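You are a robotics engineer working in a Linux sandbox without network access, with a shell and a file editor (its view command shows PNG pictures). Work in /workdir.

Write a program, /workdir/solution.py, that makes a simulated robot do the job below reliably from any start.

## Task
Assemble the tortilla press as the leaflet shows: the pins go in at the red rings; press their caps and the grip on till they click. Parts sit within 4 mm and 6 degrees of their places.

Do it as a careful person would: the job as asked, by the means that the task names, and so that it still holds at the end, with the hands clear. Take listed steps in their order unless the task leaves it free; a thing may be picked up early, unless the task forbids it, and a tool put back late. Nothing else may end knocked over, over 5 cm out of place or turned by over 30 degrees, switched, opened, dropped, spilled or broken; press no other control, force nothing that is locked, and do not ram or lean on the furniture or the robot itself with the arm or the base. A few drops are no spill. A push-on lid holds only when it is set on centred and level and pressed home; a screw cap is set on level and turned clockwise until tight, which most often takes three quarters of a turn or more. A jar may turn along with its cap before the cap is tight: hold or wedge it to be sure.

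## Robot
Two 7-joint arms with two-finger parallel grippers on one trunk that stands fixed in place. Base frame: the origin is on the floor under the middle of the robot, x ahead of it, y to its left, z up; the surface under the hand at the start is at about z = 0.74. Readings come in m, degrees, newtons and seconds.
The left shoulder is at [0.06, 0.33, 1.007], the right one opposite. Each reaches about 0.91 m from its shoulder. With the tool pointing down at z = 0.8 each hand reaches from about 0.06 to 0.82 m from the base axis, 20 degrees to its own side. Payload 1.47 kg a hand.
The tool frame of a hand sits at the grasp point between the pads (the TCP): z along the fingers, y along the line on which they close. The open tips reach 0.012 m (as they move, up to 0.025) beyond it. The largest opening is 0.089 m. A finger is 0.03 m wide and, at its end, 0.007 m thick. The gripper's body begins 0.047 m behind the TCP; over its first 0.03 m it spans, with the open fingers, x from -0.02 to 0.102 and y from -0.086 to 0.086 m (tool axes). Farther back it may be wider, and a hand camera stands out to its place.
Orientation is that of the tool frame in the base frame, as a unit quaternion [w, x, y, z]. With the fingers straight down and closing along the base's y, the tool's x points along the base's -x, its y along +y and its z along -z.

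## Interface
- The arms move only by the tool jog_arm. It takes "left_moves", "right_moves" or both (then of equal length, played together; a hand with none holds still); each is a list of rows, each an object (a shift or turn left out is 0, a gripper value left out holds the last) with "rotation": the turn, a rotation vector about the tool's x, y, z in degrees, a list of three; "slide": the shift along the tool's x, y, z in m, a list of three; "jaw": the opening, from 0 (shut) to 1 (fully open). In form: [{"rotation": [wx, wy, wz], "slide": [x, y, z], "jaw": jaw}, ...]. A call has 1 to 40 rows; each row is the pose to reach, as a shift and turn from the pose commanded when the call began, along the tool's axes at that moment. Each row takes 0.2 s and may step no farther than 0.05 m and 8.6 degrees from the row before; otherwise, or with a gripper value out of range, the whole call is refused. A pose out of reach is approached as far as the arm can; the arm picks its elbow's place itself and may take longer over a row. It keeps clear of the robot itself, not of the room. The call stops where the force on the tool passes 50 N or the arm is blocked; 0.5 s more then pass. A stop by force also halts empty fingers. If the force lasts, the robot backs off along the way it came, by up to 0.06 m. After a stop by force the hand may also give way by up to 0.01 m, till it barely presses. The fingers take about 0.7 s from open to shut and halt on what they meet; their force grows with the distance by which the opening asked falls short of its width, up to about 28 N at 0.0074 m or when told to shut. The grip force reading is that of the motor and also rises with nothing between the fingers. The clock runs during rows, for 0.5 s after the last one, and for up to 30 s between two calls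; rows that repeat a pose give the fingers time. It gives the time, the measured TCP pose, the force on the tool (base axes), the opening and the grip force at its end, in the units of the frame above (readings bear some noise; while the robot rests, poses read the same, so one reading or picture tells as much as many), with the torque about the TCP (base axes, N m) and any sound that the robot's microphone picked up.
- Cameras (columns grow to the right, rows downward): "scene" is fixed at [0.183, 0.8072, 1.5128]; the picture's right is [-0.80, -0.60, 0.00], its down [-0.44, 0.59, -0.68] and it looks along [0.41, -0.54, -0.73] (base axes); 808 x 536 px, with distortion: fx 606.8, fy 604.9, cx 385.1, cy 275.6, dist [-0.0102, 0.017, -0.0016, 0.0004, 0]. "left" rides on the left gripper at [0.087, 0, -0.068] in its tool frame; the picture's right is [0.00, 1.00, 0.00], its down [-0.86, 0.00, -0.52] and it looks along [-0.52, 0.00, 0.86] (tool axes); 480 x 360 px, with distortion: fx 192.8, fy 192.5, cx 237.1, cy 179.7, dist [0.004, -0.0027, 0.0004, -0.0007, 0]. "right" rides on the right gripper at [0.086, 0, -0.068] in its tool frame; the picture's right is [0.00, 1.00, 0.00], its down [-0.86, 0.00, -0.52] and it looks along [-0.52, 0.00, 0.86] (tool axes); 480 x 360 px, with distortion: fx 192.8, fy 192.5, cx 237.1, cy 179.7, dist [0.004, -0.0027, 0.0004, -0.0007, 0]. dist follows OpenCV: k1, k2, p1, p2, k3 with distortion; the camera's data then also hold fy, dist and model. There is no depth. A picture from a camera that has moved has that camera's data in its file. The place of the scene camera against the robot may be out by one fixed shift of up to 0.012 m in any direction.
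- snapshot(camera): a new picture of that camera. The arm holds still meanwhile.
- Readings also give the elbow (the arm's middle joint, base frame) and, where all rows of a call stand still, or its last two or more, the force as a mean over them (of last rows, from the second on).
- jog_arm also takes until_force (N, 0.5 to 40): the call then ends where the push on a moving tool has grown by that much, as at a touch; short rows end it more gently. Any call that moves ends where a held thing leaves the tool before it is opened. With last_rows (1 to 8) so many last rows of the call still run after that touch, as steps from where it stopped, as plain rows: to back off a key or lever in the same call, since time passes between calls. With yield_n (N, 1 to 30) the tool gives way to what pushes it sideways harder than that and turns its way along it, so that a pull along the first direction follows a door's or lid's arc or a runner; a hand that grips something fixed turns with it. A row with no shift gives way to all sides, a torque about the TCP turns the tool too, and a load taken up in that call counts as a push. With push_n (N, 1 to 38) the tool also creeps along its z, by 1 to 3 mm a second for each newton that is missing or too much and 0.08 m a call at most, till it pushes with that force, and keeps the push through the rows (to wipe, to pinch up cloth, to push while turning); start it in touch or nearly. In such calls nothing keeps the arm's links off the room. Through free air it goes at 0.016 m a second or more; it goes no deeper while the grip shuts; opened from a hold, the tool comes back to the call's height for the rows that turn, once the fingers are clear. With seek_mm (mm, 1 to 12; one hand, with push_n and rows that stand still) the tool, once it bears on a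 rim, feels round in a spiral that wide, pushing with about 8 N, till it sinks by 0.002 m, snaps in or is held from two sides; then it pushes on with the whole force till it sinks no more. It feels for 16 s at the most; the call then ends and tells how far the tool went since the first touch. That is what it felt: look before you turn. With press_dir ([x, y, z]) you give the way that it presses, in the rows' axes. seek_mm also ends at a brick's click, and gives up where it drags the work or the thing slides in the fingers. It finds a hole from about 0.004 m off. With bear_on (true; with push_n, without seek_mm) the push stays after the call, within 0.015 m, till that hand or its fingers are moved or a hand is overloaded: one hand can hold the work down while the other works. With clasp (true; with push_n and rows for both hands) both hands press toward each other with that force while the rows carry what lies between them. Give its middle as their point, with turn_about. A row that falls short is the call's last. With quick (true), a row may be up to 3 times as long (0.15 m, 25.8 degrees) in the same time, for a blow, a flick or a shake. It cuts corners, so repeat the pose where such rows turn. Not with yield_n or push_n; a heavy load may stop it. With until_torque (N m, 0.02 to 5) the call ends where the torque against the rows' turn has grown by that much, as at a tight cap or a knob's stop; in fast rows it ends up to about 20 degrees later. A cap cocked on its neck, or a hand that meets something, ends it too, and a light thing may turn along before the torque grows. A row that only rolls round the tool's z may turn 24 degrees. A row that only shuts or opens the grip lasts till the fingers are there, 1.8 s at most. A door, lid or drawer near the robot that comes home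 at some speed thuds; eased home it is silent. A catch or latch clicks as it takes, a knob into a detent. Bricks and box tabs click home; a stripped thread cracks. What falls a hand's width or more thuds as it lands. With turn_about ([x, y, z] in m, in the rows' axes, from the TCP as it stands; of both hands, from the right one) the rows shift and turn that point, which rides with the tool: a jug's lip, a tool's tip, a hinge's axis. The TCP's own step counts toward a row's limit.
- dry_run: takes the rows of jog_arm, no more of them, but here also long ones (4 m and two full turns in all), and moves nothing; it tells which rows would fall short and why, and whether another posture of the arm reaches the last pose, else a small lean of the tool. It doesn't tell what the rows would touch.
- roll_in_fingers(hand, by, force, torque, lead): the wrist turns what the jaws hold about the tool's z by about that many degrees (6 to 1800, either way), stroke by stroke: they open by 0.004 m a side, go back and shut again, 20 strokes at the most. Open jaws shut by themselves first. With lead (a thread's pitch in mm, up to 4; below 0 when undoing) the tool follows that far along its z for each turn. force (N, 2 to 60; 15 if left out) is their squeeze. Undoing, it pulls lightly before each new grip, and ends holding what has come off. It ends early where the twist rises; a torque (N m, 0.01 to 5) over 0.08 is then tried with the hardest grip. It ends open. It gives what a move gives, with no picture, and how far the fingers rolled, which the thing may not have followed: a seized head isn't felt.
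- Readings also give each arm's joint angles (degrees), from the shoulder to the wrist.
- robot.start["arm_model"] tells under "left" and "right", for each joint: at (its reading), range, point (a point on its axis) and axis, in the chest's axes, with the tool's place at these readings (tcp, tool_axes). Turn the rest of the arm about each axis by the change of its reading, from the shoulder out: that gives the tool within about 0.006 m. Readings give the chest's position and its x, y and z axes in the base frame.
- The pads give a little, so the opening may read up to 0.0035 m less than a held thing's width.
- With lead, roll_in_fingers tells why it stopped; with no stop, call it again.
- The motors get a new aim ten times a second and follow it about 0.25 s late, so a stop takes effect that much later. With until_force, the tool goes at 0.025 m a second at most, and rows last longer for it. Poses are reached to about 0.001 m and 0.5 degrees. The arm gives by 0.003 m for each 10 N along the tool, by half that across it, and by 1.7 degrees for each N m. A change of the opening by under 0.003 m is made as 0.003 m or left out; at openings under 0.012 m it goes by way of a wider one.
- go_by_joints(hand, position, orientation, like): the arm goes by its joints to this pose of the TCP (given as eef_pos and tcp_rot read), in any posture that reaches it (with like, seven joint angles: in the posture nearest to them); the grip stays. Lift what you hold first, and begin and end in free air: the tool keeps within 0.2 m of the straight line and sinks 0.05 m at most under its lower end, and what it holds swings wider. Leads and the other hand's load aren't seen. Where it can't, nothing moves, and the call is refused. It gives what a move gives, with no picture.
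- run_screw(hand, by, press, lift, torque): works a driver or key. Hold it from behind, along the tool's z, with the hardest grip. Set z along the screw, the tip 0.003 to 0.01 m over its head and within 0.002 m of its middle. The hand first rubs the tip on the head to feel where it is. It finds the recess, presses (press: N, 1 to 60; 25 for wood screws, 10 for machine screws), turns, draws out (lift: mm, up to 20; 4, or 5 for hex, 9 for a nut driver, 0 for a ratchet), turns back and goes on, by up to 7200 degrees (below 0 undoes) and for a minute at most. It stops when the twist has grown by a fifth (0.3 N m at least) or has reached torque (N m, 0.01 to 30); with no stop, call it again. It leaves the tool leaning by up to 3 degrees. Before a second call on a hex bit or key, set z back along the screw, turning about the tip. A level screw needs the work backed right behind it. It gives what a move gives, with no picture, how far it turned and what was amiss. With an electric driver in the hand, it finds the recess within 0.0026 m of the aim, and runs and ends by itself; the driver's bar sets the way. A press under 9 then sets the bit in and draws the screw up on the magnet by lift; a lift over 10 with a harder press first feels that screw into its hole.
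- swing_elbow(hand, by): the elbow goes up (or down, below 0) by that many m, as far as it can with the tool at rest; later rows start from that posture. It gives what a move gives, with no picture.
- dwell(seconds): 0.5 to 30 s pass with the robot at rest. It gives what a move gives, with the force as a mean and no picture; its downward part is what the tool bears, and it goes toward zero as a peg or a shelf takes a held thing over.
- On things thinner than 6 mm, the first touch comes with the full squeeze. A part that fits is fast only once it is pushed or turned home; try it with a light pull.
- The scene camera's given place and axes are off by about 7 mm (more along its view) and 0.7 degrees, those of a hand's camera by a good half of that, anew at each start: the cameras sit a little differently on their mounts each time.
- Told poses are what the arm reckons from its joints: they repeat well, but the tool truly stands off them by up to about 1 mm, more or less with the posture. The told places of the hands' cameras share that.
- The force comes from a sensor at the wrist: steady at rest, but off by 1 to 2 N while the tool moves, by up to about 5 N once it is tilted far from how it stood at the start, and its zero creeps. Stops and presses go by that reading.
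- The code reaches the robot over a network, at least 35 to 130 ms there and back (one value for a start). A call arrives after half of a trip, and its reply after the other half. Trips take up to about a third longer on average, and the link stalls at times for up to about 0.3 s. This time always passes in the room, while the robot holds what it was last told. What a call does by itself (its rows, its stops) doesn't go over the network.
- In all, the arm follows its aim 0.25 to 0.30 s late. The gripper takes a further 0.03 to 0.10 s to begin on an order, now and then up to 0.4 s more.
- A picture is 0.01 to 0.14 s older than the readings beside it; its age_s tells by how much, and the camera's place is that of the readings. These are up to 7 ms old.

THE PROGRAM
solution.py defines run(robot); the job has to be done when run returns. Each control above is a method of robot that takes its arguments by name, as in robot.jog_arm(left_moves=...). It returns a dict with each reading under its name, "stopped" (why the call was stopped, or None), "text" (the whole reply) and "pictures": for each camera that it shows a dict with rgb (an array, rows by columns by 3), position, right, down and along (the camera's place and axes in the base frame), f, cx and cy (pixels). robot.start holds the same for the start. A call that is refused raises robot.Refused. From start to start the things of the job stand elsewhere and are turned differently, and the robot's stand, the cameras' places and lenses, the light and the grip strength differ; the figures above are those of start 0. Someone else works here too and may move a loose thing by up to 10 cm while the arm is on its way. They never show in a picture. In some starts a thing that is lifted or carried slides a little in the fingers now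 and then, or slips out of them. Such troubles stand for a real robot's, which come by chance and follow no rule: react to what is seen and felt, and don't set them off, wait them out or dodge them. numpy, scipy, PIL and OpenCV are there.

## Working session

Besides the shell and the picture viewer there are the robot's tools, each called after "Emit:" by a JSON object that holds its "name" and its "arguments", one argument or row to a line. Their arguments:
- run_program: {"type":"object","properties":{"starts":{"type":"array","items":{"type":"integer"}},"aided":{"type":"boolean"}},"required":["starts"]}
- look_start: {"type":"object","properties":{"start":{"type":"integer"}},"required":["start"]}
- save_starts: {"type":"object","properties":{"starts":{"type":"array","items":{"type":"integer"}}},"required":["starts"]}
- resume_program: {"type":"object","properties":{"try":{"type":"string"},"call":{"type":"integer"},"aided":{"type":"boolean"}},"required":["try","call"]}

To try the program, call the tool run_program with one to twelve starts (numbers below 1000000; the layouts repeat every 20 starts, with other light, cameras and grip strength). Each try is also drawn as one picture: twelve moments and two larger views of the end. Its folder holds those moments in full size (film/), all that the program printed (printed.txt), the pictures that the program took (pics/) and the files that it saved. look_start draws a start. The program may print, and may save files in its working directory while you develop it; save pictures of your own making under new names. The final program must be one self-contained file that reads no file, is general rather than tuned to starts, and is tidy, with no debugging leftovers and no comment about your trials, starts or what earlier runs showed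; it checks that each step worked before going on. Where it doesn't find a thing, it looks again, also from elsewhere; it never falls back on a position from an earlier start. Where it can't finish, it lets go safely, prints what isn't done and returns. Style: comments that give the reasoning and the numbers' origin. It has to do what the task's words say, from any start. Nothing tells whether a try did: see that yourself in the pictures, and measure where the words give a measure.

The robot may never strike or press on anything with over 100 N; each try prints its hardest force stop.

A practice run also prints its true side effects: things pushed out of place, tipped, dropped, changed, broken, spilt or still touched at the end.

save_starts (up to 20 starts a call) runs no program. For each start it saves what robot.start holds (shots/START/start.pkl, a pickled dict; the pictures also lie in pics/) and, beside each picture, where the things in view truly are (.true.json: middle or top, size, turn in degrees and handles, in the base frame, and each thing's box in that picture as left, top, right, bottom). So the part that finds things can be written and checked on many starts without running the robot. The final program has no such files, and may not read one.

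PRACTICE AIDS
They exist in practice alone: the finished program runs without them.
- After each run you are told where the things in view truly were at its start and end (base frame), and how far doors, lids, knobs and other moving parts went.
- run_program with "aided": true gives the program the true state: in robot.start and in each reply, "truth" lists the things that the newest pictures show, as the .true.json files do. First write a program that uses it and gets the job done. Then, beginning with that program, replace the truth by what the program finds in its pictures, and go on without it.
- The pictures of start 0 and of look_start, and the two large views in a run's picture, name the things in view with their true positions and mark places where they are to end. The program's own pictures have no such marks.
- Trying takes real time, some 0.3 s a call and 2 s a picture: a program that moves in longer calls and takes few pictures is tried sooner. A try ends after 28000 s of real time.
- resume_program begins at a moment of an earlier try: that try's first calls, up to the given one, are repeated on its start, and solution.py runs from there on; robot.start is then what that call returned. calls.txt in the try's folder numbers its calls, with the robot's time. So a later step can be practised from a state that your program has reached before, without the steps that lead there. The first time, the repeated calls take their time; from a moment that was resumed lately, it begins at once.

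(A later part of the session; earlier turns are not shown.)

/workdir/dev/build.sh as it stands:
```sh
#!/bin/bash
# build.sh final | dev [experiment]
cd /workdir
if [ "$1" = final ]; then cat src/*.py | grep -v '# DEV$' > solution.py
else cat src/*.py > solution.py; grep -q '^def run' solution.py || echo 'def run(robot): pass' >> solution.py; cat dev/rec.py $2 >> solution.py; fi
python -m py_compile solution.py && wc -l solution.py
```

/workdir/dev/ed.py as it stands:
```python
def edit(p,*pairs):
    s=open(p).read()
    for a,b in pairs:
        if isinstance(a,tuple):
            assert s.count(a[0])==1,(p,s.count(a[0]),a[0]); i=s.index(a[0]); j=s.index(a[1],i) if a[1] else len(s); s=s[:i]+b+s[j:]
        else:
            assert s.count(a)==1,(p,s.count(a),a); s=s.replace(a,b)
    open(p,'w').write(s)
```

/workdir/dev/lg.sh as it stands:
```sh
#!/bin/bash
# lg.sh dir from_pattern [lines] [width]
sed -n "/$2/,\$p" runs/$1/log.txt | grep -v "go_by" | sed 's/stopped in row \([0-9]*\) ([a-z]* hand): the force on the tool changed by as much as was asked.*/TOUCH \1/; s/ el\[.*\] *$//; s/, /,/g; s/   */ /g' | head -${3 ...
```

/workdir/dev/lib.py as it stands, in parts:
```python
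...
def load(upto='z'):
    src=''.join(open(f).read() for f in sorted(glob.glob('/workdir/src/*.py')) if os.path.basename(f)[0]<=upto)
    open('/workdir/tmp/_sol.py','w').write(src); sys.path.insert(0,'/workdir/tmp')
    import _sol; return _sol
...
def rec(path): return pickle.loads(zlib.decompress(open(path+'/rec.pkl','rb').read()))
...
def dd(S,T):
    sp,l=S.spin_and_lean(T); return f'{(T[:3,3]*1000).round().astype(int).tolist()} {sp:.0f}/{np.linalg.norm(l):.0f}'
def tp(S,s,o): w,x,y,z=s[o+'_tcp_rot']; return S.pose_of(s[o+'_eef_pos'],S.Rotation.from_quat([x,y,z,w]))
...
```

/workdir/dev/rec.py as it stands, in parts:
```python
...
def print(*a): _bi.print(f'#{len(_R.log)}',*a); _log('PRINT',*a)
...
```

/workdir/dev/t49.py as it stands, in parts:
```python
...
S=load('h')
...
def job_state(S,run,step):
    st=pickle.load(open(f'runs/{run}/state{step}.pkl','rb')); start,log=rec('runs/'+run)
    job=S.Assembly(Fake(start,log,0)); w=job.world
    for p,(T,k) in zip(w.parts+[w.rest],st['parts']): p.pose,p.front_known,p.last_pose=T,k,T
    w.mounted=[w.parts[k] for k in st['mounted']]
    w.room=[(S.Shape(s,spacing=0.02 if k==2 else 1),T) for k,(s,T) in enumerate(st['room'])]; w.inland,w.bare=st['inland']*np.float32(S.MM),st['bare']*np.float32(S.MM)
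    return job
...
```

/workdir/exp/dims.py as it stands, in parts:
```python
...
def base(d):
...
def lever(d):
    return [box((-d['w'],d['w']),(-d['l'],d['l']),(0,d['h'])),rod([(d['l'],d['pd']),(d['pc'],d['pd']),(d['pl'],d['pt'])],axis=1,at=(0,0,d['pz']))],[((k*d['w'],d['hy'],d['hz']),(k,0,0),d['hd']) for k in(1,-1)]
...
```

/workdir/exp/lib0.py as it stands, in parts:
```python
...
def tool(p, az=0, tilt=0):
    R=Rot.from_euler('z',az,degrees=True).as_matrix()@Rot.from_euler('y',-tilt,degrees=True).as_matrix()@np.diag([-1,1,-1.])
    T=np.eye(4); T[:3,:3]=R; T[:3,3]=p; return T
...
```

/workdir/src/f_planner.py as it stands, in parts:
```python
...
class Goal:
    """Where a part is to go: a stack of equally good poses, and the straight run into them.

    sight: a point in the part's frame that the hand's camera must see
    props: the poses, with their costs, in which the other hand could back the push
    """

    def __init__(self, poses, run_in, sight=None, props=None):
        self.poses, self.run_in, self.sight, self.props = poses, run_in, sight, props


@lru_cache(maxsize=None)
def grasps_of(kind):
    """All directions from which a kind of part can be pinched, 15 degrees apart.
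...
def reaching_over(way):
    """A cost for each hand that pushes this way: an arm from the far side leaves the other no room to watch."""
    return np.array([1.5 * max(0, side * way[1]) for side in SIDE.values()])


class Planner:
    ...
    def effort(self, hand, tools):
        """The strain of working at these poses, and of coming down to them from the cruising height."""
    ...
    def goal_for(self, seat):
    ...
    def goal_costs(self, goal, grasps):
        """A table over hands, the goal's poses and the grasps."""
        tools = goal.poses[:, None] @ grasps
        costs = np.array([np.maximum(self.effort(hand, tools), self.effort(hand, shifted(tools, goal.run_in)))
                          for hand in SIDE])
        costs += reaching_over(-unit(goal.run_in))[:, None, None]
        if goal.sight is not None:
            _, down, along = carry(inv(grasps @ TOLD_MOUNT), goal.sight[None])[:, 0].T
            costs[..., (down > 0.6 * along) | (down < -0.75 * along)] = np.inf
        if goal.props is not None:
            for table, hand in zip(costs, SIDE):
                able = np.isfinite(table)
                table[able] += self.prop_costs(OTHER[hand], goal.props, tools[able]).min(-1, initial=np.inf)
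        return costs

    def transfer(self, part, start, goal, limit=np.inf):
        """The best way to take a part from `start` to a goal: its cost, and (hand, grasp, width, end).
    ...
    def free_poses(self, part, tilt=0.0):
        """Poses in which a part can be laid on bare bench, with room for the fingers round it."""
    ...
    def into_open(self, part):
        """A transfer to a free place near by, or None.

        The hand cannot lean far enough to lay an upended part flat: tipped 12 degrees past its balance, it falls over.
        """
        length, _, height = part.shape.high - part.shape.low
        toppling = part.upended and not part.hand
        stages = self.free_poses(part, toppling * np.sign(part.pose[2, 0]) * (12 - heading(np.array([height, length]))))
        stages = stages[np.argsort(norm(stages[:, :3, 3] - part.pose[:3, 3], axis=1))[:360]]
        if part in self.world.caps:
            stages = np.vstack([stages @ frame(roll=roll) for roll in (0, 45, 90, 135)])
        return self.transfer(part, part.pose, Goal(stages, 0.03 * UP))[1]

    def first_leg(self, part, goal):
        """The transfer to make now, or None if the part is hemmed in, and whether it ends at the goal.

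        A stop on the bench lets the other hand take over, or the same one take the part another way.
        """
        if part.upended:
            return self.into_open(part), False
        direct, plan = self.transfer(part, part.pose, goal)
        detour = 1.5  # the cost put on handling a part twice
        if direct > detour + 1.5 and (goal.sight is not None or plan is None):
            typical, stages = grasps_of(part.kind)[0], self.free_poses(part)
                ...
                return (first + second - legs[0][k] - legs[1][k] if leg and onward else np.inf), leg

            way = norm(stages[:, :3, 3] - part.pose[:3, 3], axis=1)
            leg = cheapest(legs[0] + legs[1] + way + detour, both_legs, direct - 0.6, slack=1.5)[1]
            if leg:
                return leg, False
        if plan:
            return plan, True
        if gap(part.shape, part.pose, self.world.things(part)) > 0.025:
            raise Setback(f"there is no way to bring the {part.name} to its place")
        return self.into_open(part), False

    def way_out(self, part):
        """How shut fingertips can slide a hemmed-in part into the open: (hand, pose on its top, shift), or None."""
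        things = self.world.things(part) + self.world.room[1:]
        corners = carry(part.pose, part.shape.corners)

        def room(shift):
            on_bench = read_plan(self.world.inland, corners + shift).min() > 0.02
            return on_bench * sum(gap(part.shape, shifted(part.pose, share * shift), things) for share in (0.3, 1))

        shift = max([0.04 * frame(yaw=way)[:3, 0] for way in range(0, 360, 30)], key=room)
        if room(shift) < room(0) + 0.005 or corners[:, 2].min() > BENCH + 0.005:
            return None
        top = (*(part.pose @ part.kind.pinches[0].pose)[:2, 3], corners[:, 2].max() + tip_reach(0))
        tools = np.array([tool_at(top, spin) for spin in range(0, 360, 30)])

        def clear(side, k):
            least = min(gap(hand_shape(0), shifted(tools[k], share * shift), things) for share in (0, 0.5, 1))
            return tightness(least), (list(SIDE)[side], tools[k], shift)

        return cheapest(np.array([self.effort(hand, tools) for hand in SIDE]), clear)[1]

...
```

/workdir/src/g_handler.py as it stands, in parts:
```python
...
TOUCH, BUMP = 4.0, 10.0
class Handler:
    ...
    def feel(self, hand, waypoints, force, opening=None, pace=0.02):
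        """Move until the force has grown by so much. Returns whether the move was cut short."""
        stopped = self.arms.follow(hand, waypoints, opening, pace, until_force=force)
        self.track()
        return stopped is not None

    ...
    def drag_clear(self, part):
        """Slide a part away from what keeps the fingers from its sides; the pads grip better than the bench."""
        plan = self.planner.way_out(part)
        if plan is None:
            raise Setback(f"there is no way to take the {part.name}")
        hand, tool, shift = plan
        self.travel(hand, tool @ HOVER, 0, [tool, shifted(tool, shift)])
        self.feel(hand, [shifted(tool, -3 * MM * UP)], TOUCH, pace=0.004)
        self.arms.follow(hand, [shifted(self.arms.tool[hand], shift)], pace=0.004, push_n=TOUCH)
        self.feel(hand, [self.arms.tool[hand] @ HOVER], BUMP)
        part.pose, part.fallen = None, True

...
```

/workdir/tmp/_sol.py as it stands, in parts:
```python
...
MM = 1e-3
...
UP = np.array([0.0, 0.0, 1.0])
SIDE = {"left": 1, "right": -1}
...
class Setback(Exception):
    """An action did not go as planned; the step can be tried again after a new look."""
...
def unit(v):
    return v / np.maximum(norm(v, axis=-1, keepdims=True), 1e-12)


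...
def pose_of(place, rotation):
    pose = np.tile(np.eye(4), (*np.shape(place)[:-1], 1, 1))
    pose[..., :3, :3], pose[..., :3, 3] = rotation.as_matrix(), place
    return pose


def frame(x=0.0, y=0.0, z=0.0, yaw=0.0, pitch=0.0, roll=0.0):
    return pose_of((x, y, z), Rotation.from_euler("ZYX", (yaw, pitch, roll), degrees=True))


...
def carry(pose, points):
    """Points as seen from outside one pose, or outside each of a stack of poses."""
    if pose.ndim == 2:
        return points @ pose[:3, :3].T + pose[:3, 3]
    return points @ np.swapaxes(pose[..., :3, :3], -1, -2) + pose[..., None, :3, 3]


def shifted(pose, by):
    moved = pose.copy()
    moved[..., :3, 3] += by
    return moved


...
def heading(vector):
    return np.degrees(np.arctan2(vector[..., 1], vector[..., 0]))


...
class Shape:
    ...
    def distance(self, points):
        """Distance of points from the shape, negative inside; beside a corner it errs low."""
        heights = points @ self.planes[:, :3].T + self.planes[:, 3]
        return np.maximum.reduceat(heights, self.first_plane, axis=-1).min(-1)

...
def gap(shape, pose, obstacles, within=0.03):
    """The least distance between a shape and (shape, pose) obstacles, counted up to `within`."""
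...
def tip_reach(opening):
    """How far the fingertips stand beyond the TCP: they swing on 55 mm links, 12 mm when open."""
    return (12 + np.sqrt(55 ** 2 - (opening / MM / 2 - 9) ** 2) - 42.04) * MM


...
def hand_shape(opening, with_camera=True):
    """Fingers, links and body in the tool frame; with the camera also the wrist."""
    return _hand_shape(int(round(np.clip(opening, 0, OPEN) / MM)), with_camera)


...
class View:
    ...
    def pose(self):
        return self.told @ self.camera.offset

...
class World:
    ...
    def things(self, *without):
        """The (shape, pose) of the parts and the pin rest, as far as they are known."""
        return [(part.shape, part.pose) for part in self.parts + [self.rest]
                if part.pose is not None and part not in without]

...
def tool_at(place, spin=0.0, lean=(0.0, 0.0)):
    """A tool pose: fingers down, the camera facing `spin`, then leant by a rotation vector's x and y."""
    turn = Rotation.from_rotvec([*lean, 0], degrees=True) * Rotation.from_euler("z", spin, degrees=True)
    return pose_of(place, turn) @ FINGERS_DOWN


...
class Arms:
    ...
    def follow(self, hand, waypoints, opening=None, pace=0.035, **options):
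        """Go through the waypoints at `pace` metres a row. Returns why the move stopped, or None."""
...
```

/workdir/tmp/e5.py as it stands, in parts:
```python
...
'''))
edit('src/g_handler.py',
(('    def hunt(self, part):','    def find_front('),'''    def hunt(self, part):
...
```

```bash
cd /workdir; cat > tmp/e1.py <<'E'
import sys; sys.path.insert(0,'dev')
from ed import edit
edit('src/f_planner.py',
('''    props: the poses, with their costs, in which the other hand could back the push
    """

    def __init__(self, poses, run_in, sight=None, props=None):
        self.poses, self.run_in, self.sight, self.props = poses, run_in, sight, props
''','''    props: the poses, with their costs, in which the other hand could back the push
    after: for each pose, the cost of what follows there
    """

    def __init__(self, poses, run_in, sight=None, props=None, after=0.0):
        self.poses, self.run_in, self.sight, self.props, self.after = poses, run_in, sight, props, after
'''),
('''        costs += reaching_over(-unit(goal.run_in))[:, None, None]
''','''        costs += reaching_over(-unit(goal.run_in))[:, None, None] + np.reshape(goal.after, (-1, 1))
'''),
('''        """A transfer to a free place near by, or None.
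''','''        """A transfer to a free place near by, if possible one where it is easily taken again, or None.
'''),
('''        stages = self.free_poses(part, toppling * np.sign(part.pose[2, 0]) * (12 - heading(np.array([height, length]))))
''','''        tilt = toppling * np.sign(part.pose[2, 0]) * (12 - heading(np.array([height, length])))
        stages = self.free_poses(part, tilt)
'''),
('''        if part in self.world.caps:
            stages = np.vstack([stages @ frame(roll=roll) for roll in (0, 45, 90, 135)])
        return self.transfer(part, part.pose, Goal(stages, 0.03 * UP))[1]
''','''        again = stages[:, None] @ frame(pitch=-tilt) @ grasps_of(part.kind)[0]
        after = np.min([self.effort(hand, again) for hand in SIDE], (0, 2), initial=4)
        if part in self.world.caps:
            stages, after = np.vstack([stages @ frame(roll=roll) for roll in (0, 45, 90, 135)]), np.tile(after, 4)
        return self.transfer(part, part.pose, Goal(stages, 0.03 * UP, after=after))[1]
'''),
('''        """The transfer to make now, or None if the part is hemmed in, and whether it ends at the goal.
''','''        """The transfer to make now, or None if the part cannot be pinched, and whether it ends at the goal.
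'''),
('''        if gap(part.shape, part.pose, self.world.things(part)) > 0.025:
            raise Setback(f"there is no way to bring the {part.name} to its place")
        return self.into_open(part), False
''','''        leg = self.into_open(part)
        if leg and gap(part.shape, part.pose, self.world.things(part)) > 0.025:
            raise Setback(f"there is no way to bring the {part.name} to its place")
        return leg, False
'''),
('''        """How shut fingertips can slide a hemmed-in part into the open: (hand, pose on its top, shift), or None."""
''','''        """How shut fingertips can slide a part into the open or into reach: (hand, pose on its top, shift), or None."""
'''),
('''            return on_bench * sum(gap(part.shape, shifted(part.pose, share * shift), things) for share in (0.3, 1))
''','''            gaps = sum(gap(part.shape, shifted(part.pose, share * shift), things) for share in (0.3, 1))
            # An upright hand works with ease up to x = 0.7; leaning, the fingertips reach 0.15 m farther.
            return gaps - 0.4 * max(0, (corners + shift)[:, 0].mean() - 0.7) - (not on_bench)
'''),
('''        top = (*(part.pose @ part.kind.pinches[0].pose)[:2, 3], corners[:, 2].max() + tip_reach(0))
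        tools = np.array([tool_at(top, spin) for spin in range(0, 360, 30)])
''','''        top = (*(part.pose @ part.kind.pinches[0].pose)[:2, 3], corners[:, 2].max())
        tools = np.array([tool_at(top, spin, (0, -lean)) @ frame(z=-tip_reach(0))
                          for spin in range(0, 360, 30) for lean in (0, 20, 40)])
'''))
edit('src/g_handler.py',
('''        """Slide a part away from what keeps the fingers from its sides; the pads grip better than the bench."""''',
 '''        """Slide a part to where the fingers can get at its sides; the pads grip better than the bench."""'''),
('''        self.feel(hand, [shifted(tool, -3 * MM * UP)], TOUCH, pace=0.004)
        self.arms.follow(hand, [shifted(self.arms.tool[hand], shift)], pace=0.004, push_n=TOUCH)
''','''        self.feel(hand, [shifted(tool, rise * MM * UP) for rise in (15, -3)], TOUCH, pace=0.004)
        self.arms.follow(hand, [shifted(self.arms.tool[hand], shift)], pace=0.004, push_n=TOUCH,
                         press_dir=(-UP @ tool[:3, :3]).tolist())
'''))
E
python tmp/e1.py; awk 'length>120' src/*.py
cat > dev/t50.py <<'E'
import sys; sys.path.insert(0,'dev')
from t49 import *
job=job_state(S,run,3); w=job.world; P=job.planner; seat=job.seats[3]
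w.lever.pose=S.frame(0.788,-0.189,0.739,0); goal=P.goal_for(seat)
print(P.first_leg(w.lever,goal)); r=P.way_out(w.lever); print(r[0],dd(S,r[1]),r[2])
w.lever.pose=S.frame(0.748,-0.189,0.739,0); r=P.first_leg(w.lever,goal); print(r[1],r[0] and (r[0][0],dd(S,r[0][3]@r[0][1])))
w.lever.pose=S.pose_of([.6354,-.0616,.7572],S.Rotation.from_euler('ZYX',[-91,89,3],degrees=True)); t=time.time()
r=P.first_leg(w.lever,goal); print(r[1],r[0] and (r[0][0],dd(S,r[0][3]@r[0][1])),time.time()-t)
E
python dev/t50.py
```

```text
(None, False)
right [780, -186, 789] 180/20 [-0.03464102 -0.02        0.        ]
True ('right', '[615, 96, 850] 180/30')
False ('right', '[510, 318, 778] -60/50') 2.0159051418304443
```

```bash
cd /workdir; cat > tmp/x_far.py <<'E'
_ginit=Goal.__init__
def _g0(self,poses,run_in,sight=None,props=None,after=0.0): _ginit(self,poses,run_in,sight,props,0.0)
Goal.__init__=_g0
E
dev/build.sh dev tmp/x_far.py
```

```text
2488 solution.py
```

Emit:
{"name": "run_program", "arguments": {
  "starts": [99]
}}

```text
start 99: the program ran to its end; ended at 1237 s after 550 calls; force stops 0; side effects: none; picture: runs/029_start99/film.png
truly, at the start (base frame, m): press base middle [0.66, 0.096, 0.796], turned -91.0 degrees; press lid middle [0.606, 0.394, 0.763], turned -59.0 degrees; press lever middle [0.649, -0.045, 0.754], turned -92.0 degrees; hinge pin middle [0.533, -0.151, 0.76], turned -84.0 degrees; hinge pin middle [0.586, -0.145, 0.76], turned -84.0 degrees; lever grip middle [0.673, -0.139, 0.752], turned -77.0 degrees; end cap middle [0.621, -0.251, 0.751], turned 42.0 degrees; end cap middle [0.571, -0.238, 0.751], turned 26.0 degrees; pin rest middle [0.559, -0.143, 0.75], turned -84.0 degrees
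truly, at the end (base frame, m): press base middle [0.664, 0.097, 0.796], turned -90.0 degrees; press lid middle [0.685, 0.098, 0.793], turned -90.0 degrees; press lever middle [0.64, 0.098, 0.831], turned -90.0 degrees; hinge pin middle [0.547, 0.094, 0.83], turned -91.0 degrees; hinge pin middle [0.78, 0.096, 0.794], turned 180.0 degrees; lever grip middle [0.759, 0.099, 0.831], turned -90.0 degrees; end cap middle [0.546, 0.149, 0.83], turned -180.0 degrees; end cap middle [0.78, 0.151, 0.794], turned 180.0 degrees; brass wing nut middle [0.485, 0.685, 0.75], turned -90.0 degrees; pressure knob middle [0.61, 0.695, 0.779], turned -90.0 degrees; drip pan middle [0.625, 0.605, 0.752], turned 0.0 degrees; lower bearing middle [0.485, 0.76, 0.753], turned -90.0 degrees; upper bearing middle [0.547, 0.76, 0.775], turned -90.0 degrees; parts board middle [0.61, 0.755, 0.758], turned -90.0 degrees; coil spring middle [0.61, 0.765, 0.761], turned -90.0 degrees; lower bearing middle [0.485, 0.83, 0.753], turned -90.0 degrees
#40 lid: the lid slipped out of the fingers
#246 lid's pin's cap: the lid's pin's cap does not go on
#550 The press is assembled.
#550 calls 550 real 1613 cpu 46
```

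```bash
cd /workdir; dev/lg.sh 029_start99 "STEP lid's pin's cap" 190 150 | grep -v "^ fit base" | cut -c1-140
```

```text
STEP lid's pin's cap
 FIND_FRONT cap
 # 132 t296 jog 10.0 L [726.2,162.2,896.7] 120/20 w88.7 F[-0.11,0.03,0.33] 
 # 134 t302 jog L [398.9,519.5,999.3] 130/0 w88.7 F[-0.34,0.05,0.24]
 # 137 t307 jog R [574.8,-224.7,903.0] -60/20 w88.5 F[0.01,0.34,0.31]
 # 138 t312 jog 10.0 R [575.6,-224.8,814.8] -60/20 w88.5 F[-0.07,0.23,0.31] 
 # 139 snap right
 fit cap 0.92 [-1.7,-0.7,0.0] [-0.0,-0.0,1.7]
 fit cap 0.90 [-0.2,0.0,0.1] [0.0,-0.0,0.2]
 signs 0.92 -0.13
 # 140 t316 jog 10.0 R [575.6,-224.8,899.5] -60/20 w88.5 F[-0.19,0.23,0.25] 
 # 142 t324 jog R [569.1,-248.1,899.8] 147/14 w88.5 F[-0.06,0.18,-0.12]
 # 143 t326 jog R [567.0,-253.0,900.1] 120/20 w88.5 F[-0.06,0.22,-0.09]
 # 144 t330 jog 10.0 R [567.5,-252.1,814.3] 120/20 w88.5 F[-0.04,0.22,-0.01] 
 # 145 snap right
 fit cap 0.91 [-1.7,-1.1,-0.1] [0.0,0.0,0.2]
 fit cap 0.89 [-0.0,0.0,-0.0] [-0.0,-0.0,0.0]
 signs 0.91 0.5
 PLAN cap left [567.2,-226.9,770.6] -73/15 -> [767.7,157.5,812.2] -95/33 final
 PICK cap
 # 146 t343 jog 10.0 R [567.4,-252.1,899.6] 120/20 w88.5 F[-0.13,0.29,-0.19] 
 # 148 t349 jog R [398.9,-519.3,999.8] -130/0 w88.5 F[-0.13,0.09,0.01]
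 # 151 t358 jog L [563.9,-215.4,890.6] -73/15 w29.5 F[0.13,-0.37,0.61]
 # 152 t362 jog 10.0 L [563.6,-215.3,813.7] -73/15 w29.5 F[0.01,-0.17,0.33] 
 # 153 snap left
 fit cap 0.77 [2.0,0.1,-0.1] [-0.0,0.0,-0.2]
 # 154 t365 jog 10.0 L [568.2,-228.7,771.2] -73/15 w29.5 F[0.0,0.04,0.5] 
 # 155 t366 jog L [568.1,-228.8,771.4] -73/15 w21.3 F[-0.23,0.15,0.74]
 # 156 t373 jog 10.0 L [568.2,-228.2,906.2] -73/15 w21.3 F[-0.12,-0.07,0.16] 
 # 158 t378 jog L [768.2,181.4,905.7] -95/33 w21.3 F[-0.16,0.06,0.16]
 # 159 t382 jog 10.0 L [768.0,181.6,815.3] -96/33 w21.3 F[-0.93,0.12,2.88] 
 # 161 t388 jog R [659.9,-61.9,915.4] -90/40 w88.7 F[-0.07,0.58,-0.45]
 # 162 snap right
 sight [23.1,1.6,0.1]
 PRESS [23.1,1.6,0.1]
 # 163 snap left
 fit cap 0.55 [1.3,0.1,-0.4] [-0.0,0.2,0.0]
 line_up [-1.1,-0.3,-0.1]
 # 165 t396 jog R [749.1,-19.2,923.2] 127/49 w0.0 F[-0.32,0.22,-0.12]
 # 166 t398 jog R [764.4,-12.9,924.7] 101/52 w0.0 F[-0.39,0.57,0.02]
 # 167 t404 jog 10.0 R [764.8,-11.6,804.9] 101/52 w0.0 F[-0.3,0.47,-0.11] 
 # 168 t407 jog 4.0 R [765.8,9.0,805.0] 101/52 w0.0 F[-0.95,-1.97,0.7] 
 # 169 t408 jog 4.0 L [767.4,180.0,815.2] -95/33 w21.3 F[-0.6,-1.0,2.0] TOUCH 4
 short 20.3
 # 170 t410 jog L [767.7,178.7,815.1] -95/33 w21.3 F[-0.26,0.22,0.92] R [766.6,9.2,805.0] 101/52 w0.0 F[-1.27,-3.3,0.49] 
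 # 171 t411 jog L [767.8,175.5,815.5] -95/33 w21.3 F[-0.29,-0.07,0.37] R [766.6,9.2,805.0] 101/52 w0.0 F[-1.24,-3.36,0.46] 
 # 172 t412 jog L [767.5,172.0,815.3] -95/33 w21.3 F[-0.41,-0.06,0.55] R [766.7,9.2,805.0] 101/52 w0.0 F[-1.17,-3.32,0.46] 
 # 173 t414 jog L [768.2,169.3,815.3] -95/33 w21.3 F[-0.11,-0.18,0.56] R [766.7,9.2,805.0] 101/52 w0.0 F[-1.18,-3.37,0.45] 
 # 174 t415 jog L [768.4,168.9,815.3] -95/33 w21.3 F[-0.56,2.51,0.92] R [766.8,9.2,805.0] 101/52 w0.0 F[-0.89,-3.31,0.34] 
 # 175 t417 jog L [768.3,168.8,815.4] -95/33 w21.3 F[-0.56,5.12,1.16] R [767.3,9.2,805.1] 101/52 w0.0 F[-2.52,-6.1,0.92] 
 # 176 t418 jog L [768.3,168.8,815.4] -95/33 w21.3 F[-1.69,7.8,1.72] R [767.6,9.4,805.1] 101/52 w0.0 F[-4.97,-10.09,1.77] 
 # 177 t420 jog L [768.6,168.8,815.4] -95/33 w21.3 F[-2.47,10.79,2.22] R [767.9,9.8,804.9] 101/52 w0.0 F[-6.8,-13.42,2.35] 
 # 178 t422 jog L [768.1,170.8,815.3] -95/33 w21.3 F[-0.33,-0.04,0.53] R [766.5,9.2,804.9] 101/52 w0.0 F[-0.2,0.04,0.12] 
 # 179 t423 jog 20 L [767.8,183.7,815.3] -95/33 w21.3 F[-0.46,-0.87,1.41] 
 # 180 t425 jog 4.0 R [765.4,9.5,805.0] 101/52 w0.0 F[0.5,-1.65,0.0] 
 # 181 snap left
 fit cap 0.55 [0.6,0.0,-0.3] [-0.0,0.2,-0.0]
 line_up [-0.6,-0.2,0.1]
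 # 182 t427 jog 4.0 L [767.3,169.2,815.6] -95/33 w21.3 F[-0.3,0.8,0.3] TOUCH 9
 short 8.8
 # 183 t429 jog L [767.3,169.2,815.4] -96/33 w21.3 F[-0.25,3.46,0.63] R [766.4,9.3,805.1] 101/52 w0.0 F[-0.66,-3.36,0.42] 
 # 184 t430 jog L [767.9,169.2,815.2] -95/33 w21.3 F[-0.56,6.04,0.83] R [766.7,9.4,805.1] 101/52 w0.0 F[-1.34,-5.78,0.69] 
 # 185 t432 jog L [768.2,169.1,815.4] -95/33 w21.3 F[-1.66,8.87,1.46] R [766.8,9.7,805.2] 101/52 w0.0 F[-5.24,-10.1,1.98] 
 # 186 t433 jog L [767.5,170.1,815.4] -96/33 w21.3 F[-0.31,0.28,0.42] R [765.1,9.2,805.5] 101/52 w0.0 F[-0.29,-0.08,0.09] 
 # 187 t435 jog 20 L [767.5,184.9,815.1] -96/33 w21.3 F[-0.33,-0.4,0.44] 
 # 188 t436 jog 4.0 R [765.8,9.1,804.3] 101/52 w0.0 F[-0.43,-0.46,0.25] 
 # 189 snap left
 fit cap 0.56 [0.2,0.0,-0.1] [-0.0,0.0,-0.0]
 line_up [-0.7,-0.3,-0.1]
 # 190 t438 jog 4.0 L [767.5,184.2,815.3] -96/33 w21.3 F[0.2,-0.7,2.3] TOUCH 3
 short 23.5
 # 191 t439 jog L [767.7,183.9,815.3] -96/33 w21.3 F[-1.88,1.57,4.52] R [765.9,9.2,804.4] 101/52 w0.0 F[-1.79,-3.34,0.6] 
 # 192 t441 jog L [767.4,181.0,815.4] -96/33 w21.3 F[-0.18,2.15,4.29] R [766.5,9.5,804.2] 101/52 w0.0 F[-2.33,-5.53,0.88] 
 # 193 t442 jog L [767.4,177.6,815.2] -96/33 w21.3 F[-0.21,2.37,4.19] R [766.6,9.5,804.2] 101/52 w0.0 F[-2.14,-5.55,0.81] 
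 # 194 t444 jog L [767.5,173.3,815.0] -96/33 w21.3 F[-0.77,2.49,4.54] R [766.6,9.5,804.1] 101/52 w0.0 F[-1.88,-5.38,0.74] 
 # 195 t445 jog L [767.2,170.4,815.0] -96/33 w21.3 F[-0.53,2.4,4.83] R [767.2,10.4,804.5] 101/52 w0.0 F[-2.7,-8.43,1.26] 
 # 196 t446 jog L [767.4,170.1,815.0] -95/33 w21.3 F[-2.02,4.48,5.52] R [767.2,10.4,804.5] 101/52 w0.0 F[-2.45,-8.37,1.16] 
 # 197 t448 jog L [767.5,170.0,815.0] -95/33 w21.3 F[-3.0,6.89,6.09] R [767.2,10.4,804.5] 101/52 w0.0 F[-2.44,-8.45,1.18] 
 # 198 t450 jog L [767.5,169.9,815.0] -95/33 w21.3 F[-2.36,9.7,6.07] R [767.3,10.6,804.5] 101/52 w0.0 F[-6.03,-12.23,2.23] 
 # 199 t451 jog L [767.4,170.1,815.0] -96/33 w21.3 F[0.92,0.4,4.07] R [765.5,9.8,804.1] 101/52 w0.0 F[-0.03,-0.36,-0.1] 
 # 200 t453 jog 20 L [767.2,183.3,815.1] -96/33 w21.3 F[-0.82,-2.89,4.8] 
 # 201 t454 jog 4.0 R [765.9,10.0,804.2] 101/52 w0.0 F[-0.21,-0.55,0.0] 
 # 202 snap left
 fit cap 0.55 [-0.2,-0.0,0.2] [-0.0,-0.1,0.0]
 line_up [-0.7,-0.1,-0.3]
 # 203 t456 jog 4.0 L [767.1,183.8,815.2] -95/33 w21.3 F[0.5,-0.2,3.1] TOUCH 2
 short 23.3
 # 204 t457 jog L [766.8,180.4,815.3] -96/33 w21.3 F[-0.36,0.31,1.61] R [766.4,10.2,804.5] 101/52 w0.0 F[-1.55,-3.69,0.42] 
 # 205 t458 jog L [766.9,176.8,815.1] -96/33 w21.3 F[-0.01,-0.32,0.41] R [766.5,10.3,804.5] 101/52 w0.0 F[-1.6,-3.79,0.42] 
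 # 206 t460 jog L [767.3,174.5,815.2] -96/33 w21.3 F[-0.37,-0.08,0.23] R [766.5,10.3,804.5] 101/52 w0.0 F[-1.47,-3.7,0.41] 
 # 207 t462 jog L [767.3,171.3,815.3] -96/33 w21.3 F[-0.28,-0.08,0.36] R [766.6,10.3,804.5] 101/52 w0.0 F[-1.32,-3.62,0.38] 
 # 208 t463 jog L [767.2,170.1,815.0] -95/33 w21.3 F[-0.39,2.18,0.63] R [766.8,10.3,804.5] 101/52 w0.0 F[-0.76,-3.46,0.22] 
 # 209 t465 jog L [767.5,169.9,815.1] -95/33 w21.3 F[-0.57,4.48,0.92] R [767.3,10.2,804.6] 101/52 w0.0 F[-2.36,-6.39,0.85] 
 # 210 t466 jog L [767.7,169.8,815.1] -95/33 w21.3 F[-2.08,7.72,1.63] R [767.4,10.4,804.6] 101/52 w0.0 F[-4.71,-10.23,1.65] 
 # 211 t468 jog L [768.1,170.2,815.5] -95/33 w21.3 F[-2.82,11.09,2.15] R [768.4,11.1,804.5] 101/52 w0.0 F[-5.81,-13.23,2.09] 
 # 212 t469 jog L [766.4,170.7,815.3] -96/33 w21.3 F[-0.01,0.37,0.29] R [766.2,10.3,804.5] 101/52 w0.0 F[-0.21,-0.29,-0.11] 
 # 213 t471 jog 20 L [767.0,184.3,815.2] -96/33 w21.3 F[-0.18,0.03,0.69] 
 # 214 t472 jog 4.0 R [765.6,10.1,804.4] 101/52 w0.0 F[-0.08,0.03,-0.07] 
 # 215 snap left
 fit cap 0.57 [-0.3,-0.0,0.1] [-0.0,0.1,0.0]
 line_up [-0.3,0.0,-0.2]
 # 216 t474 jog 4.0 L [767.1,180.0,815.3] -96/33 w21.3 F[-0.8,-0.9,2.6] TOUCH 5
 short 19.6
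 # 217 t475 jog L [766.9,178.4,815.1] -96/33 w21.3 F[-0.04,1.29,2.86] R [766.0,10.3,804.7] 101/52 w0.0 F[-1.65,-3.33,0.41] 
 # 218 t477 jog L [766.3,173.7,815.2] -96/33 w21.3 F[-0.2,1.21,3.04] R [766.5,10.9,804.7] 101/52 w0.0 F[-2.32,-5.76,0.84] 
 # 219 t478 jog L [766.3,171.4,815.2] -96/33 w21.3 F[-0.32,1.27,3.05] R [766.6,11.0,804.7] 101/52 w0.0 F[-1.88,-5.89,0.72] 
 # 220 t480 jog L [766.6,170.9,815.2] -96/33 w21.3 F[-0.88,3.25,3.43] R [766.7,11.0,804.7] 101/52 w0.0 F[-1.61,-6.12,0.69] 
 # 221 t481 jog L [766.7,170.8,815.3] -95/33 w21.3 F[-2.96,5.87,4.2] R [767.0,11.2,804.6] 101/52 w0.0 F[-4.19,-9.5,1.48] 
 # 222 t483 jog L [766.7,170.7,815.4] -95/33 w21.3 F[-2.32,8.58,4.14] R [767.2,11.0,804.8] 101/52 w0.0 F[-4.5,-9.77,1.53] 
 # 223 t484 jog L [766.7,170.8,815.4] -96/33 w21.3 F[-0.71,0.43,2.96] R [765.9,10.4,804.4] 101/52 w0.0 F[-0.28,-0.52,0.01] 
 # 224 t486 jog 20 L [766.4,184.4,815.3] -96/33 w21.3 F[-0.9,-1.52,4.02] 
 # 225 t487 jog 4.0 R [764.9,10.4,804.6] 101/52 w0.0 F[0.04,-0.04,-0.08] 
 # 226 snap left
 fit cap 0.41 [-0.3,-0.0,0.1] [-0.0,0.1,0.0]
 fit cap 0.41 [-0.7,0.0,0.3] [-0.0,0.1,0.0]
 line_up [-0.4,0.2,-0.4]
 # 227 t489 jog 4.0 L [766.1,184.8,815.4] -95/33 w21.3 F[-0.2,-0.4,2.6] TOUCH 2
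 short 24.8
 # 228 t490 jog L [766.1,182.3,815.1] -96/33 w21.3 F[-0.71,0.46,1.3] R [765.4,10.7,804.9] 101/52 w0.0 F[-1.64,-3.01,0.64] 
 # 229 t492 jog L [766.4,179.4,815.2] -96/33 w21.3 F[-0.43,0.08,0.34] R [766.1,10.9,805.0] 101/52 w0.0 F[-2.13,-5.19,0.79] 
 # 230 t493 jog L [766.3,176.1,815.1] -96/33 w21.3 F[-0.44,-0.2,0.32] R [766.3,11.2,805.1] 101/52 w0.0 F[-1.8,-5.28,0.77] 
 # 231 t494 jog L [766.3,173.2,815.2] -96/33 w21.3 F[-0.25,0.05,0.54] R [766.4,11.3,805.0] 101/52 w0.0 F[-1.32,-5.31,0.66] 
 # 232 t496 jog L [766.0,171.8,815.4] -96/33 w21.3 F[-0.19,1.29,0.52] R [766.5,11.3,805.0] 101/52 w0.0 F[-1.08,-5.27,0.62] 
 # 233 t497 jog L [766.1,171.6,815.5] -95/33 w21.3 F[-0.23,5.41,0.46] R [766.5,11.3,805.0] 101/52 w0.0 F[-1.13,-5.31,0.66] 
 # 234 t499 jog L [766.3,171.4,815.4] -95/33 w21.3 F[-2.76,8.73,2.24] R [766.5,11.7,805.0] 101/52 w0.0 F[-3.33,-8.45,1.4] 
 # 235 t500 jog L [765.8,172.5,815.2] -96/33 w21.3 F[-0.26,0.04,0.28] R [765.2,11.3,804.9] 101/52 w0.0 F[0.19,-0.37,-0.08] 
 # 236 t502 jog 20 L [766.7,184.9,815.2] -95/33 w21.3 F[-0.07,0.26,1.25] 
 # 237 t503 jog 4.0 R [764.6,10.6,804.0] 101/52 w0.0 F[-0.33,0.62,-0.12] 
 # 238 snap left
 fit cap 0.49 [0.2,0.1,-0.0] [-0.0,-0.0,0.0]
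 fit cap 0.49 [0.3,0.1,-0.1] [-0.0,-0.7,0.0]
 line_up [-0.3,0.5,-0.3]
 # 239 t506 jog 4.0 L [768.1,167.1,816.3] -95/33 w21.3 F[-0.3,0.6,-0.1] TOUCH 11
 short 7.2
 # 240 t508 jog L [768.5,167.3,816.1] -95/33 w21.3 F[-0.96,3.29,0.43] R [766.4,7.3,804.1] 101/52 w0.0 F[-1.84,-2.96,0.41] 
 # 241 t509 jog L [768.7,167.1,816.1] -95/33 w21.3 F[-2.16,6.43,1.07] R [766.7,7.4,804.0] 101/52 w0.0 F[-3.39,-5.83,0.88] 
 # 242 t511 jog L [768.6,167.0,816.1] -95/33 w21.3 F[-2.32,9.1,1.29] R [767.6,7.6,803.8] 101/52 w0.0 F[-4.06,-9.09,1.18] 
 # 243 t512 jog L [768.5,167.9,815.9] -95/33 w21.3 F[-0.5,0.06,0.07] R [766.1,7.0,803.8] 101/52 w0.0 F[-0.14,0.18,-0.03] 
 # 244 t514 jog 20 L [768.7,183.6,816.4] -95/33 w21.3 F[-0.72,-0.14,0.18] 
 # 245 t516 jog 4.0 R [765.4,10.4,805.1] 101/52 w0.0 F[-0.26,0.48,0.01] 
 # 246 snap left
 fit cap 0.55 [0.0,0.0,0.0] [-0.0,-0.1,0.0]
 line_up [-0.2,0.4,-0.4]
PRINT lid's pin's cap: the lid's pin's cap does not go on
 # 247 t517 jog 20 L [769.0,184.7,816.6] -95/33 w21.3 F[-0.62,-0.28,0.26] 
 # 248 t520 jog 20 R [737.5,-10.8,832.8] 101/52 w0.0 F[-0.36,0.58,-0.25] 
 LAY_DOWN cap
 # 249 t524 jog 10.0 R [736.8,-11.4,901.7] 101/52 w0.0 F[-0.46,0.54,-0.14] 
 # 251 t530 jog R [398.9,-518.9,999.8] -130/0 w0.0 F[-0.65,0.08,-0.12]
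 # 253 t536 jog 10.0 L [768.3,184.8,907.7] -95/33 w21.3 F[-0.44,-0.01,0.01] 
 # 255 t541 jog L [591.6,266.6,907.1] -150/15 w21.3 F[-0.4,0.32,0.24]
 # 256 t546 jog 10.0 L [591.1,266.2,802.0] -150/15 w21.3 F[-0.04,0.39,0.33] 
 # 257 snap left
 fit cap 0.89 [-0.3,-0.1,0.0] [0.0,0.3,-0.0]
 # 258 t549 jog 4.0 L [591.4,266.7,772.6] -150/15 w21.3 F[0.01,0.07,0.17] 
 # 259 t550 jog L [591.5,266.7,772.7] -150/15 w26.7 F[-0.11,-0.01,0.33]
 # 260 t553 jog 10.0 L [601.4,272.3,816.0] -150/15 w26.7 F[-0.03,0.0,-0.02] 
 FIND_FRONT cap
 # 261 t558 jog 10.0 L [601.6,273.2,903.0] -150/15 w26.7 F[-0.24,0.03,0.07] 
 # 263 t566 jog L [541.3,247.9,907.3] 65/19 w88.5 F[-0.4,-0.08,0.1]
 # 264 t567 jog L [539.5,247.4,906.8] 60/20 w88.5 F[-0.5,-0.19,-0.01]
 # 265 t570 jog 10.0 L [539.1,247.4,846.4] 60/20 w88.5 F[-0.21,-0.28,0.14] 
 # 266 snap left
 fit cap 0.78 [-2.3,-0.1,-0.2] [-0.0,0.0,-1.0]
 fit cap 0.76 [-0.0,0.1,-0.1] [0.0,0.0,-1.0]
 signs 0.78 0.33
 PLAN cap left [591.9,266.8,770.6] -151/15 -> [773.3,158.5,815.0] -93/21 final
 PICK cap
 # 267 t574 jog 10.0 L [539.8,247.4,904.2] 60/20 w88.5 F[-0.65,-0.17,0.29] 
 # 269 t582 jog L [600.0,270.5,891.4] -156/14 w30.5 F[-0.23,0.09,0.42]
 # 270 t583 jog L [602.2,273.0,890.6] -151/15 w30.5 F[-0.19,0.15,0.26]
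 # 271 t588 jog 10.0 L [601.6,272.6,814.9] -151/15 w30.5 F[-0.29,0.04,0.39] 
 # 272 snap left
 fit cap 0.81 [1.0,0.2,-0.1] [-0.0,0.0,0.2]
 # 273 t591 jog 10.0 L [590.6,266.5,770.4] -151/15 w30.5 F[-0.39,0.31,0.31] 
 # 274 t592 jog L [590.6,266.5,770.5] -151/15 w21.3 F[-0.43,0.29,0.32]
 # 275 t598 jog 10.0 L [591.2,267.1,906.1] -151/15 w21.3 F[-0.32,0.05,0.26] 
 # 277 t603 jog L [774.0,182.1,905.7] -94/21 w21.3 F[-0.03,-0.28,0.13]
 # 278 t608 jog 10.0 L [773.8,182.2,815.1] -93/21 w21.3 F[-0.33,0.02,0.28] 
 # 280 t614 jog R [549.5,28.6,940.5] 120/40 w88.7 F[-0.18,0.48,-0.37]
 # 281 snap right
 sight [22.3,0.5,0.4]
 PRESS [22.3,0.5,0.4]
 # 282 snap left
 fit cap 0.49 [0.8,0.0,0.1] [-0.0,0.4,-0.0]
 fit cap 0.48 [1.4,0.0,-0.2] [-0.0,0.7,0.0]
 line_up [-0.5,-0.2,0.1]
 # 284 t619 jog R [766.3,-11.4,923.6] 102/52 w0.0 F[-0.35,0.39,-0.17]
```

```bash
cd /workdir; cat > dev/t51.py <<'E'
import sys; sys.path.insert(0,'dev')
from t49 import *
run='029_start99'; job=job_state(S,run,2); w=job.world; start,log=rec('runs/'+run)
print('base',dd(S,w.base.pose@S.FINGERS_DOWN),'lid in base',(np.linalg.inv(w.base.pose)@w.lid.pose)[:3,3]*1000)
fits=pickle.load(open(f'runs/{run}/fits.pkl','rb'))
for f in fits:
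    if 120<f[0]<170 and f[3] in('base','lid'): print(f[0],f[3],round(f[4],2),(f[5][:3,3]*1000).round(1))
for n in (159,169,172,182,192,195,200,218,239,278):
    r=log[n-1][2]; T=tp(S,r,'left'); sh=S.hand_shape(r['left_width'])
    pts=np.vstack([sh.corners,sh.points]); d=w.lid.shape.distance(S.carry(np.linalg.inv(w.lid.pose)@T,pts))
    lp=w.lid.shape.points; d2=sh.distance(S.carry(np.linalg.inv(T)@w.lid.pose,lp))
    print(n,dd(S,T),r['left_force'],r['left_torque'],'gap lid',round(S.gap(sh,T,[(w.lid.shape,w.lid.pose)])*1000,1),'base',round(S.gap(sh,T,[(w.base.shape,w.base.pose)])*1000,1),(S.carry(np.linalg.inv(T)@w.lid.pose,lp[d2.argmin()])*1000).round(1),(lp[d2.argmin()]*1000).round(1))
E
python dev/t51.py; python dev/show.py runs/029_start99 2 2 162 163 202 281
```

```text
base [660, 95, 740] -91/0 lid in base [-0.6921625  -0.2496401  29.71439919]
131 base 0.74 [659.7  95.2 739.9]
131 lid 0.83 [659.5  95.8 769.6]
162 base 0.71 [660.5  96.3 740.5]
159 [768, 182, 815] -96/33 [-0.9, 0.3, 3.2] [0.03, 0.05, 0.0] gap lid 4.9 base 13.3 [  9.2 -25.4  17.8] [-92.5  94.5  16.6]
169 [767, 180, 815] -95/33 [-0.6, -1.0, 2.0] [0.02, 0.02, 0.04] gap lid 4.6 base 13.3 [ 12.5 -26.6  16.1] [-94.5  92.5  16.6]
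172 [768, 172, 815] -95/33 [-0.4, -0.1, 0.5] [0.04, -0.01, 0.03] gap lid 4.6 base 13.4 [ 14.6 -25.1  16.5] [-88.5  94.5  16.6]
182 [767, 169, 816] -95/33 [-0.3, 0.8, 0.3] [0.04, -0.02, 0.02] gap lid 4.2 base 12.0 [ 13.6 -25.1  17.2] [-84.4  94.5  16.6]
192 [767, 181, 815] -96/33 [0.0, 2.2, 4.3] [0.08, 0.07, -0.01] gap lid 4.7 base 13.4 [ 11.7 -26.7  16.4] [-94.5  92.5  16.6]
195 [767, 170, 815] -96/33 [-0.3, 2.4, 4.9] [0.13, 0.06, 0.01] gap lid 4.0 base 12.8 [ 12.4 -24.7  16.9] [-84.4  94.5  16.6]
200 [767, 183, 815] -96/33 [-0.7, -3.0, 5.1] [0.0, 0.03, 0.08] gap lid 4.3 base 13.0 [  9.6 -26.3  16.9] [-94.5  92.5  16.6]
218 [766, 174, 815] -96/33 [-0.2, 1.3, 2.8] [0.05, 0.01, 0.0] gap lid 4.4 base 13.2 [ 13.4 -23.9  17.4] [-88.5  94.5  16.6]
239 [768, 167, 816] -95/33 [-0.3, 0.6, -0.1] [0.04, -0.02, 0.02] gap lid 4.9 base 10.3 [ 11.8 -26.1  17.8] [-80.4  94.5  16.6]
278 [774, 182, 815] -93/21 [-0.3, 0.0, 0.1] [0.02, -0.02, 0.02] gap lid 6.0 base 12.9 [-21.3 -25.   30.1] [-60.3  94.5  16.6]
```

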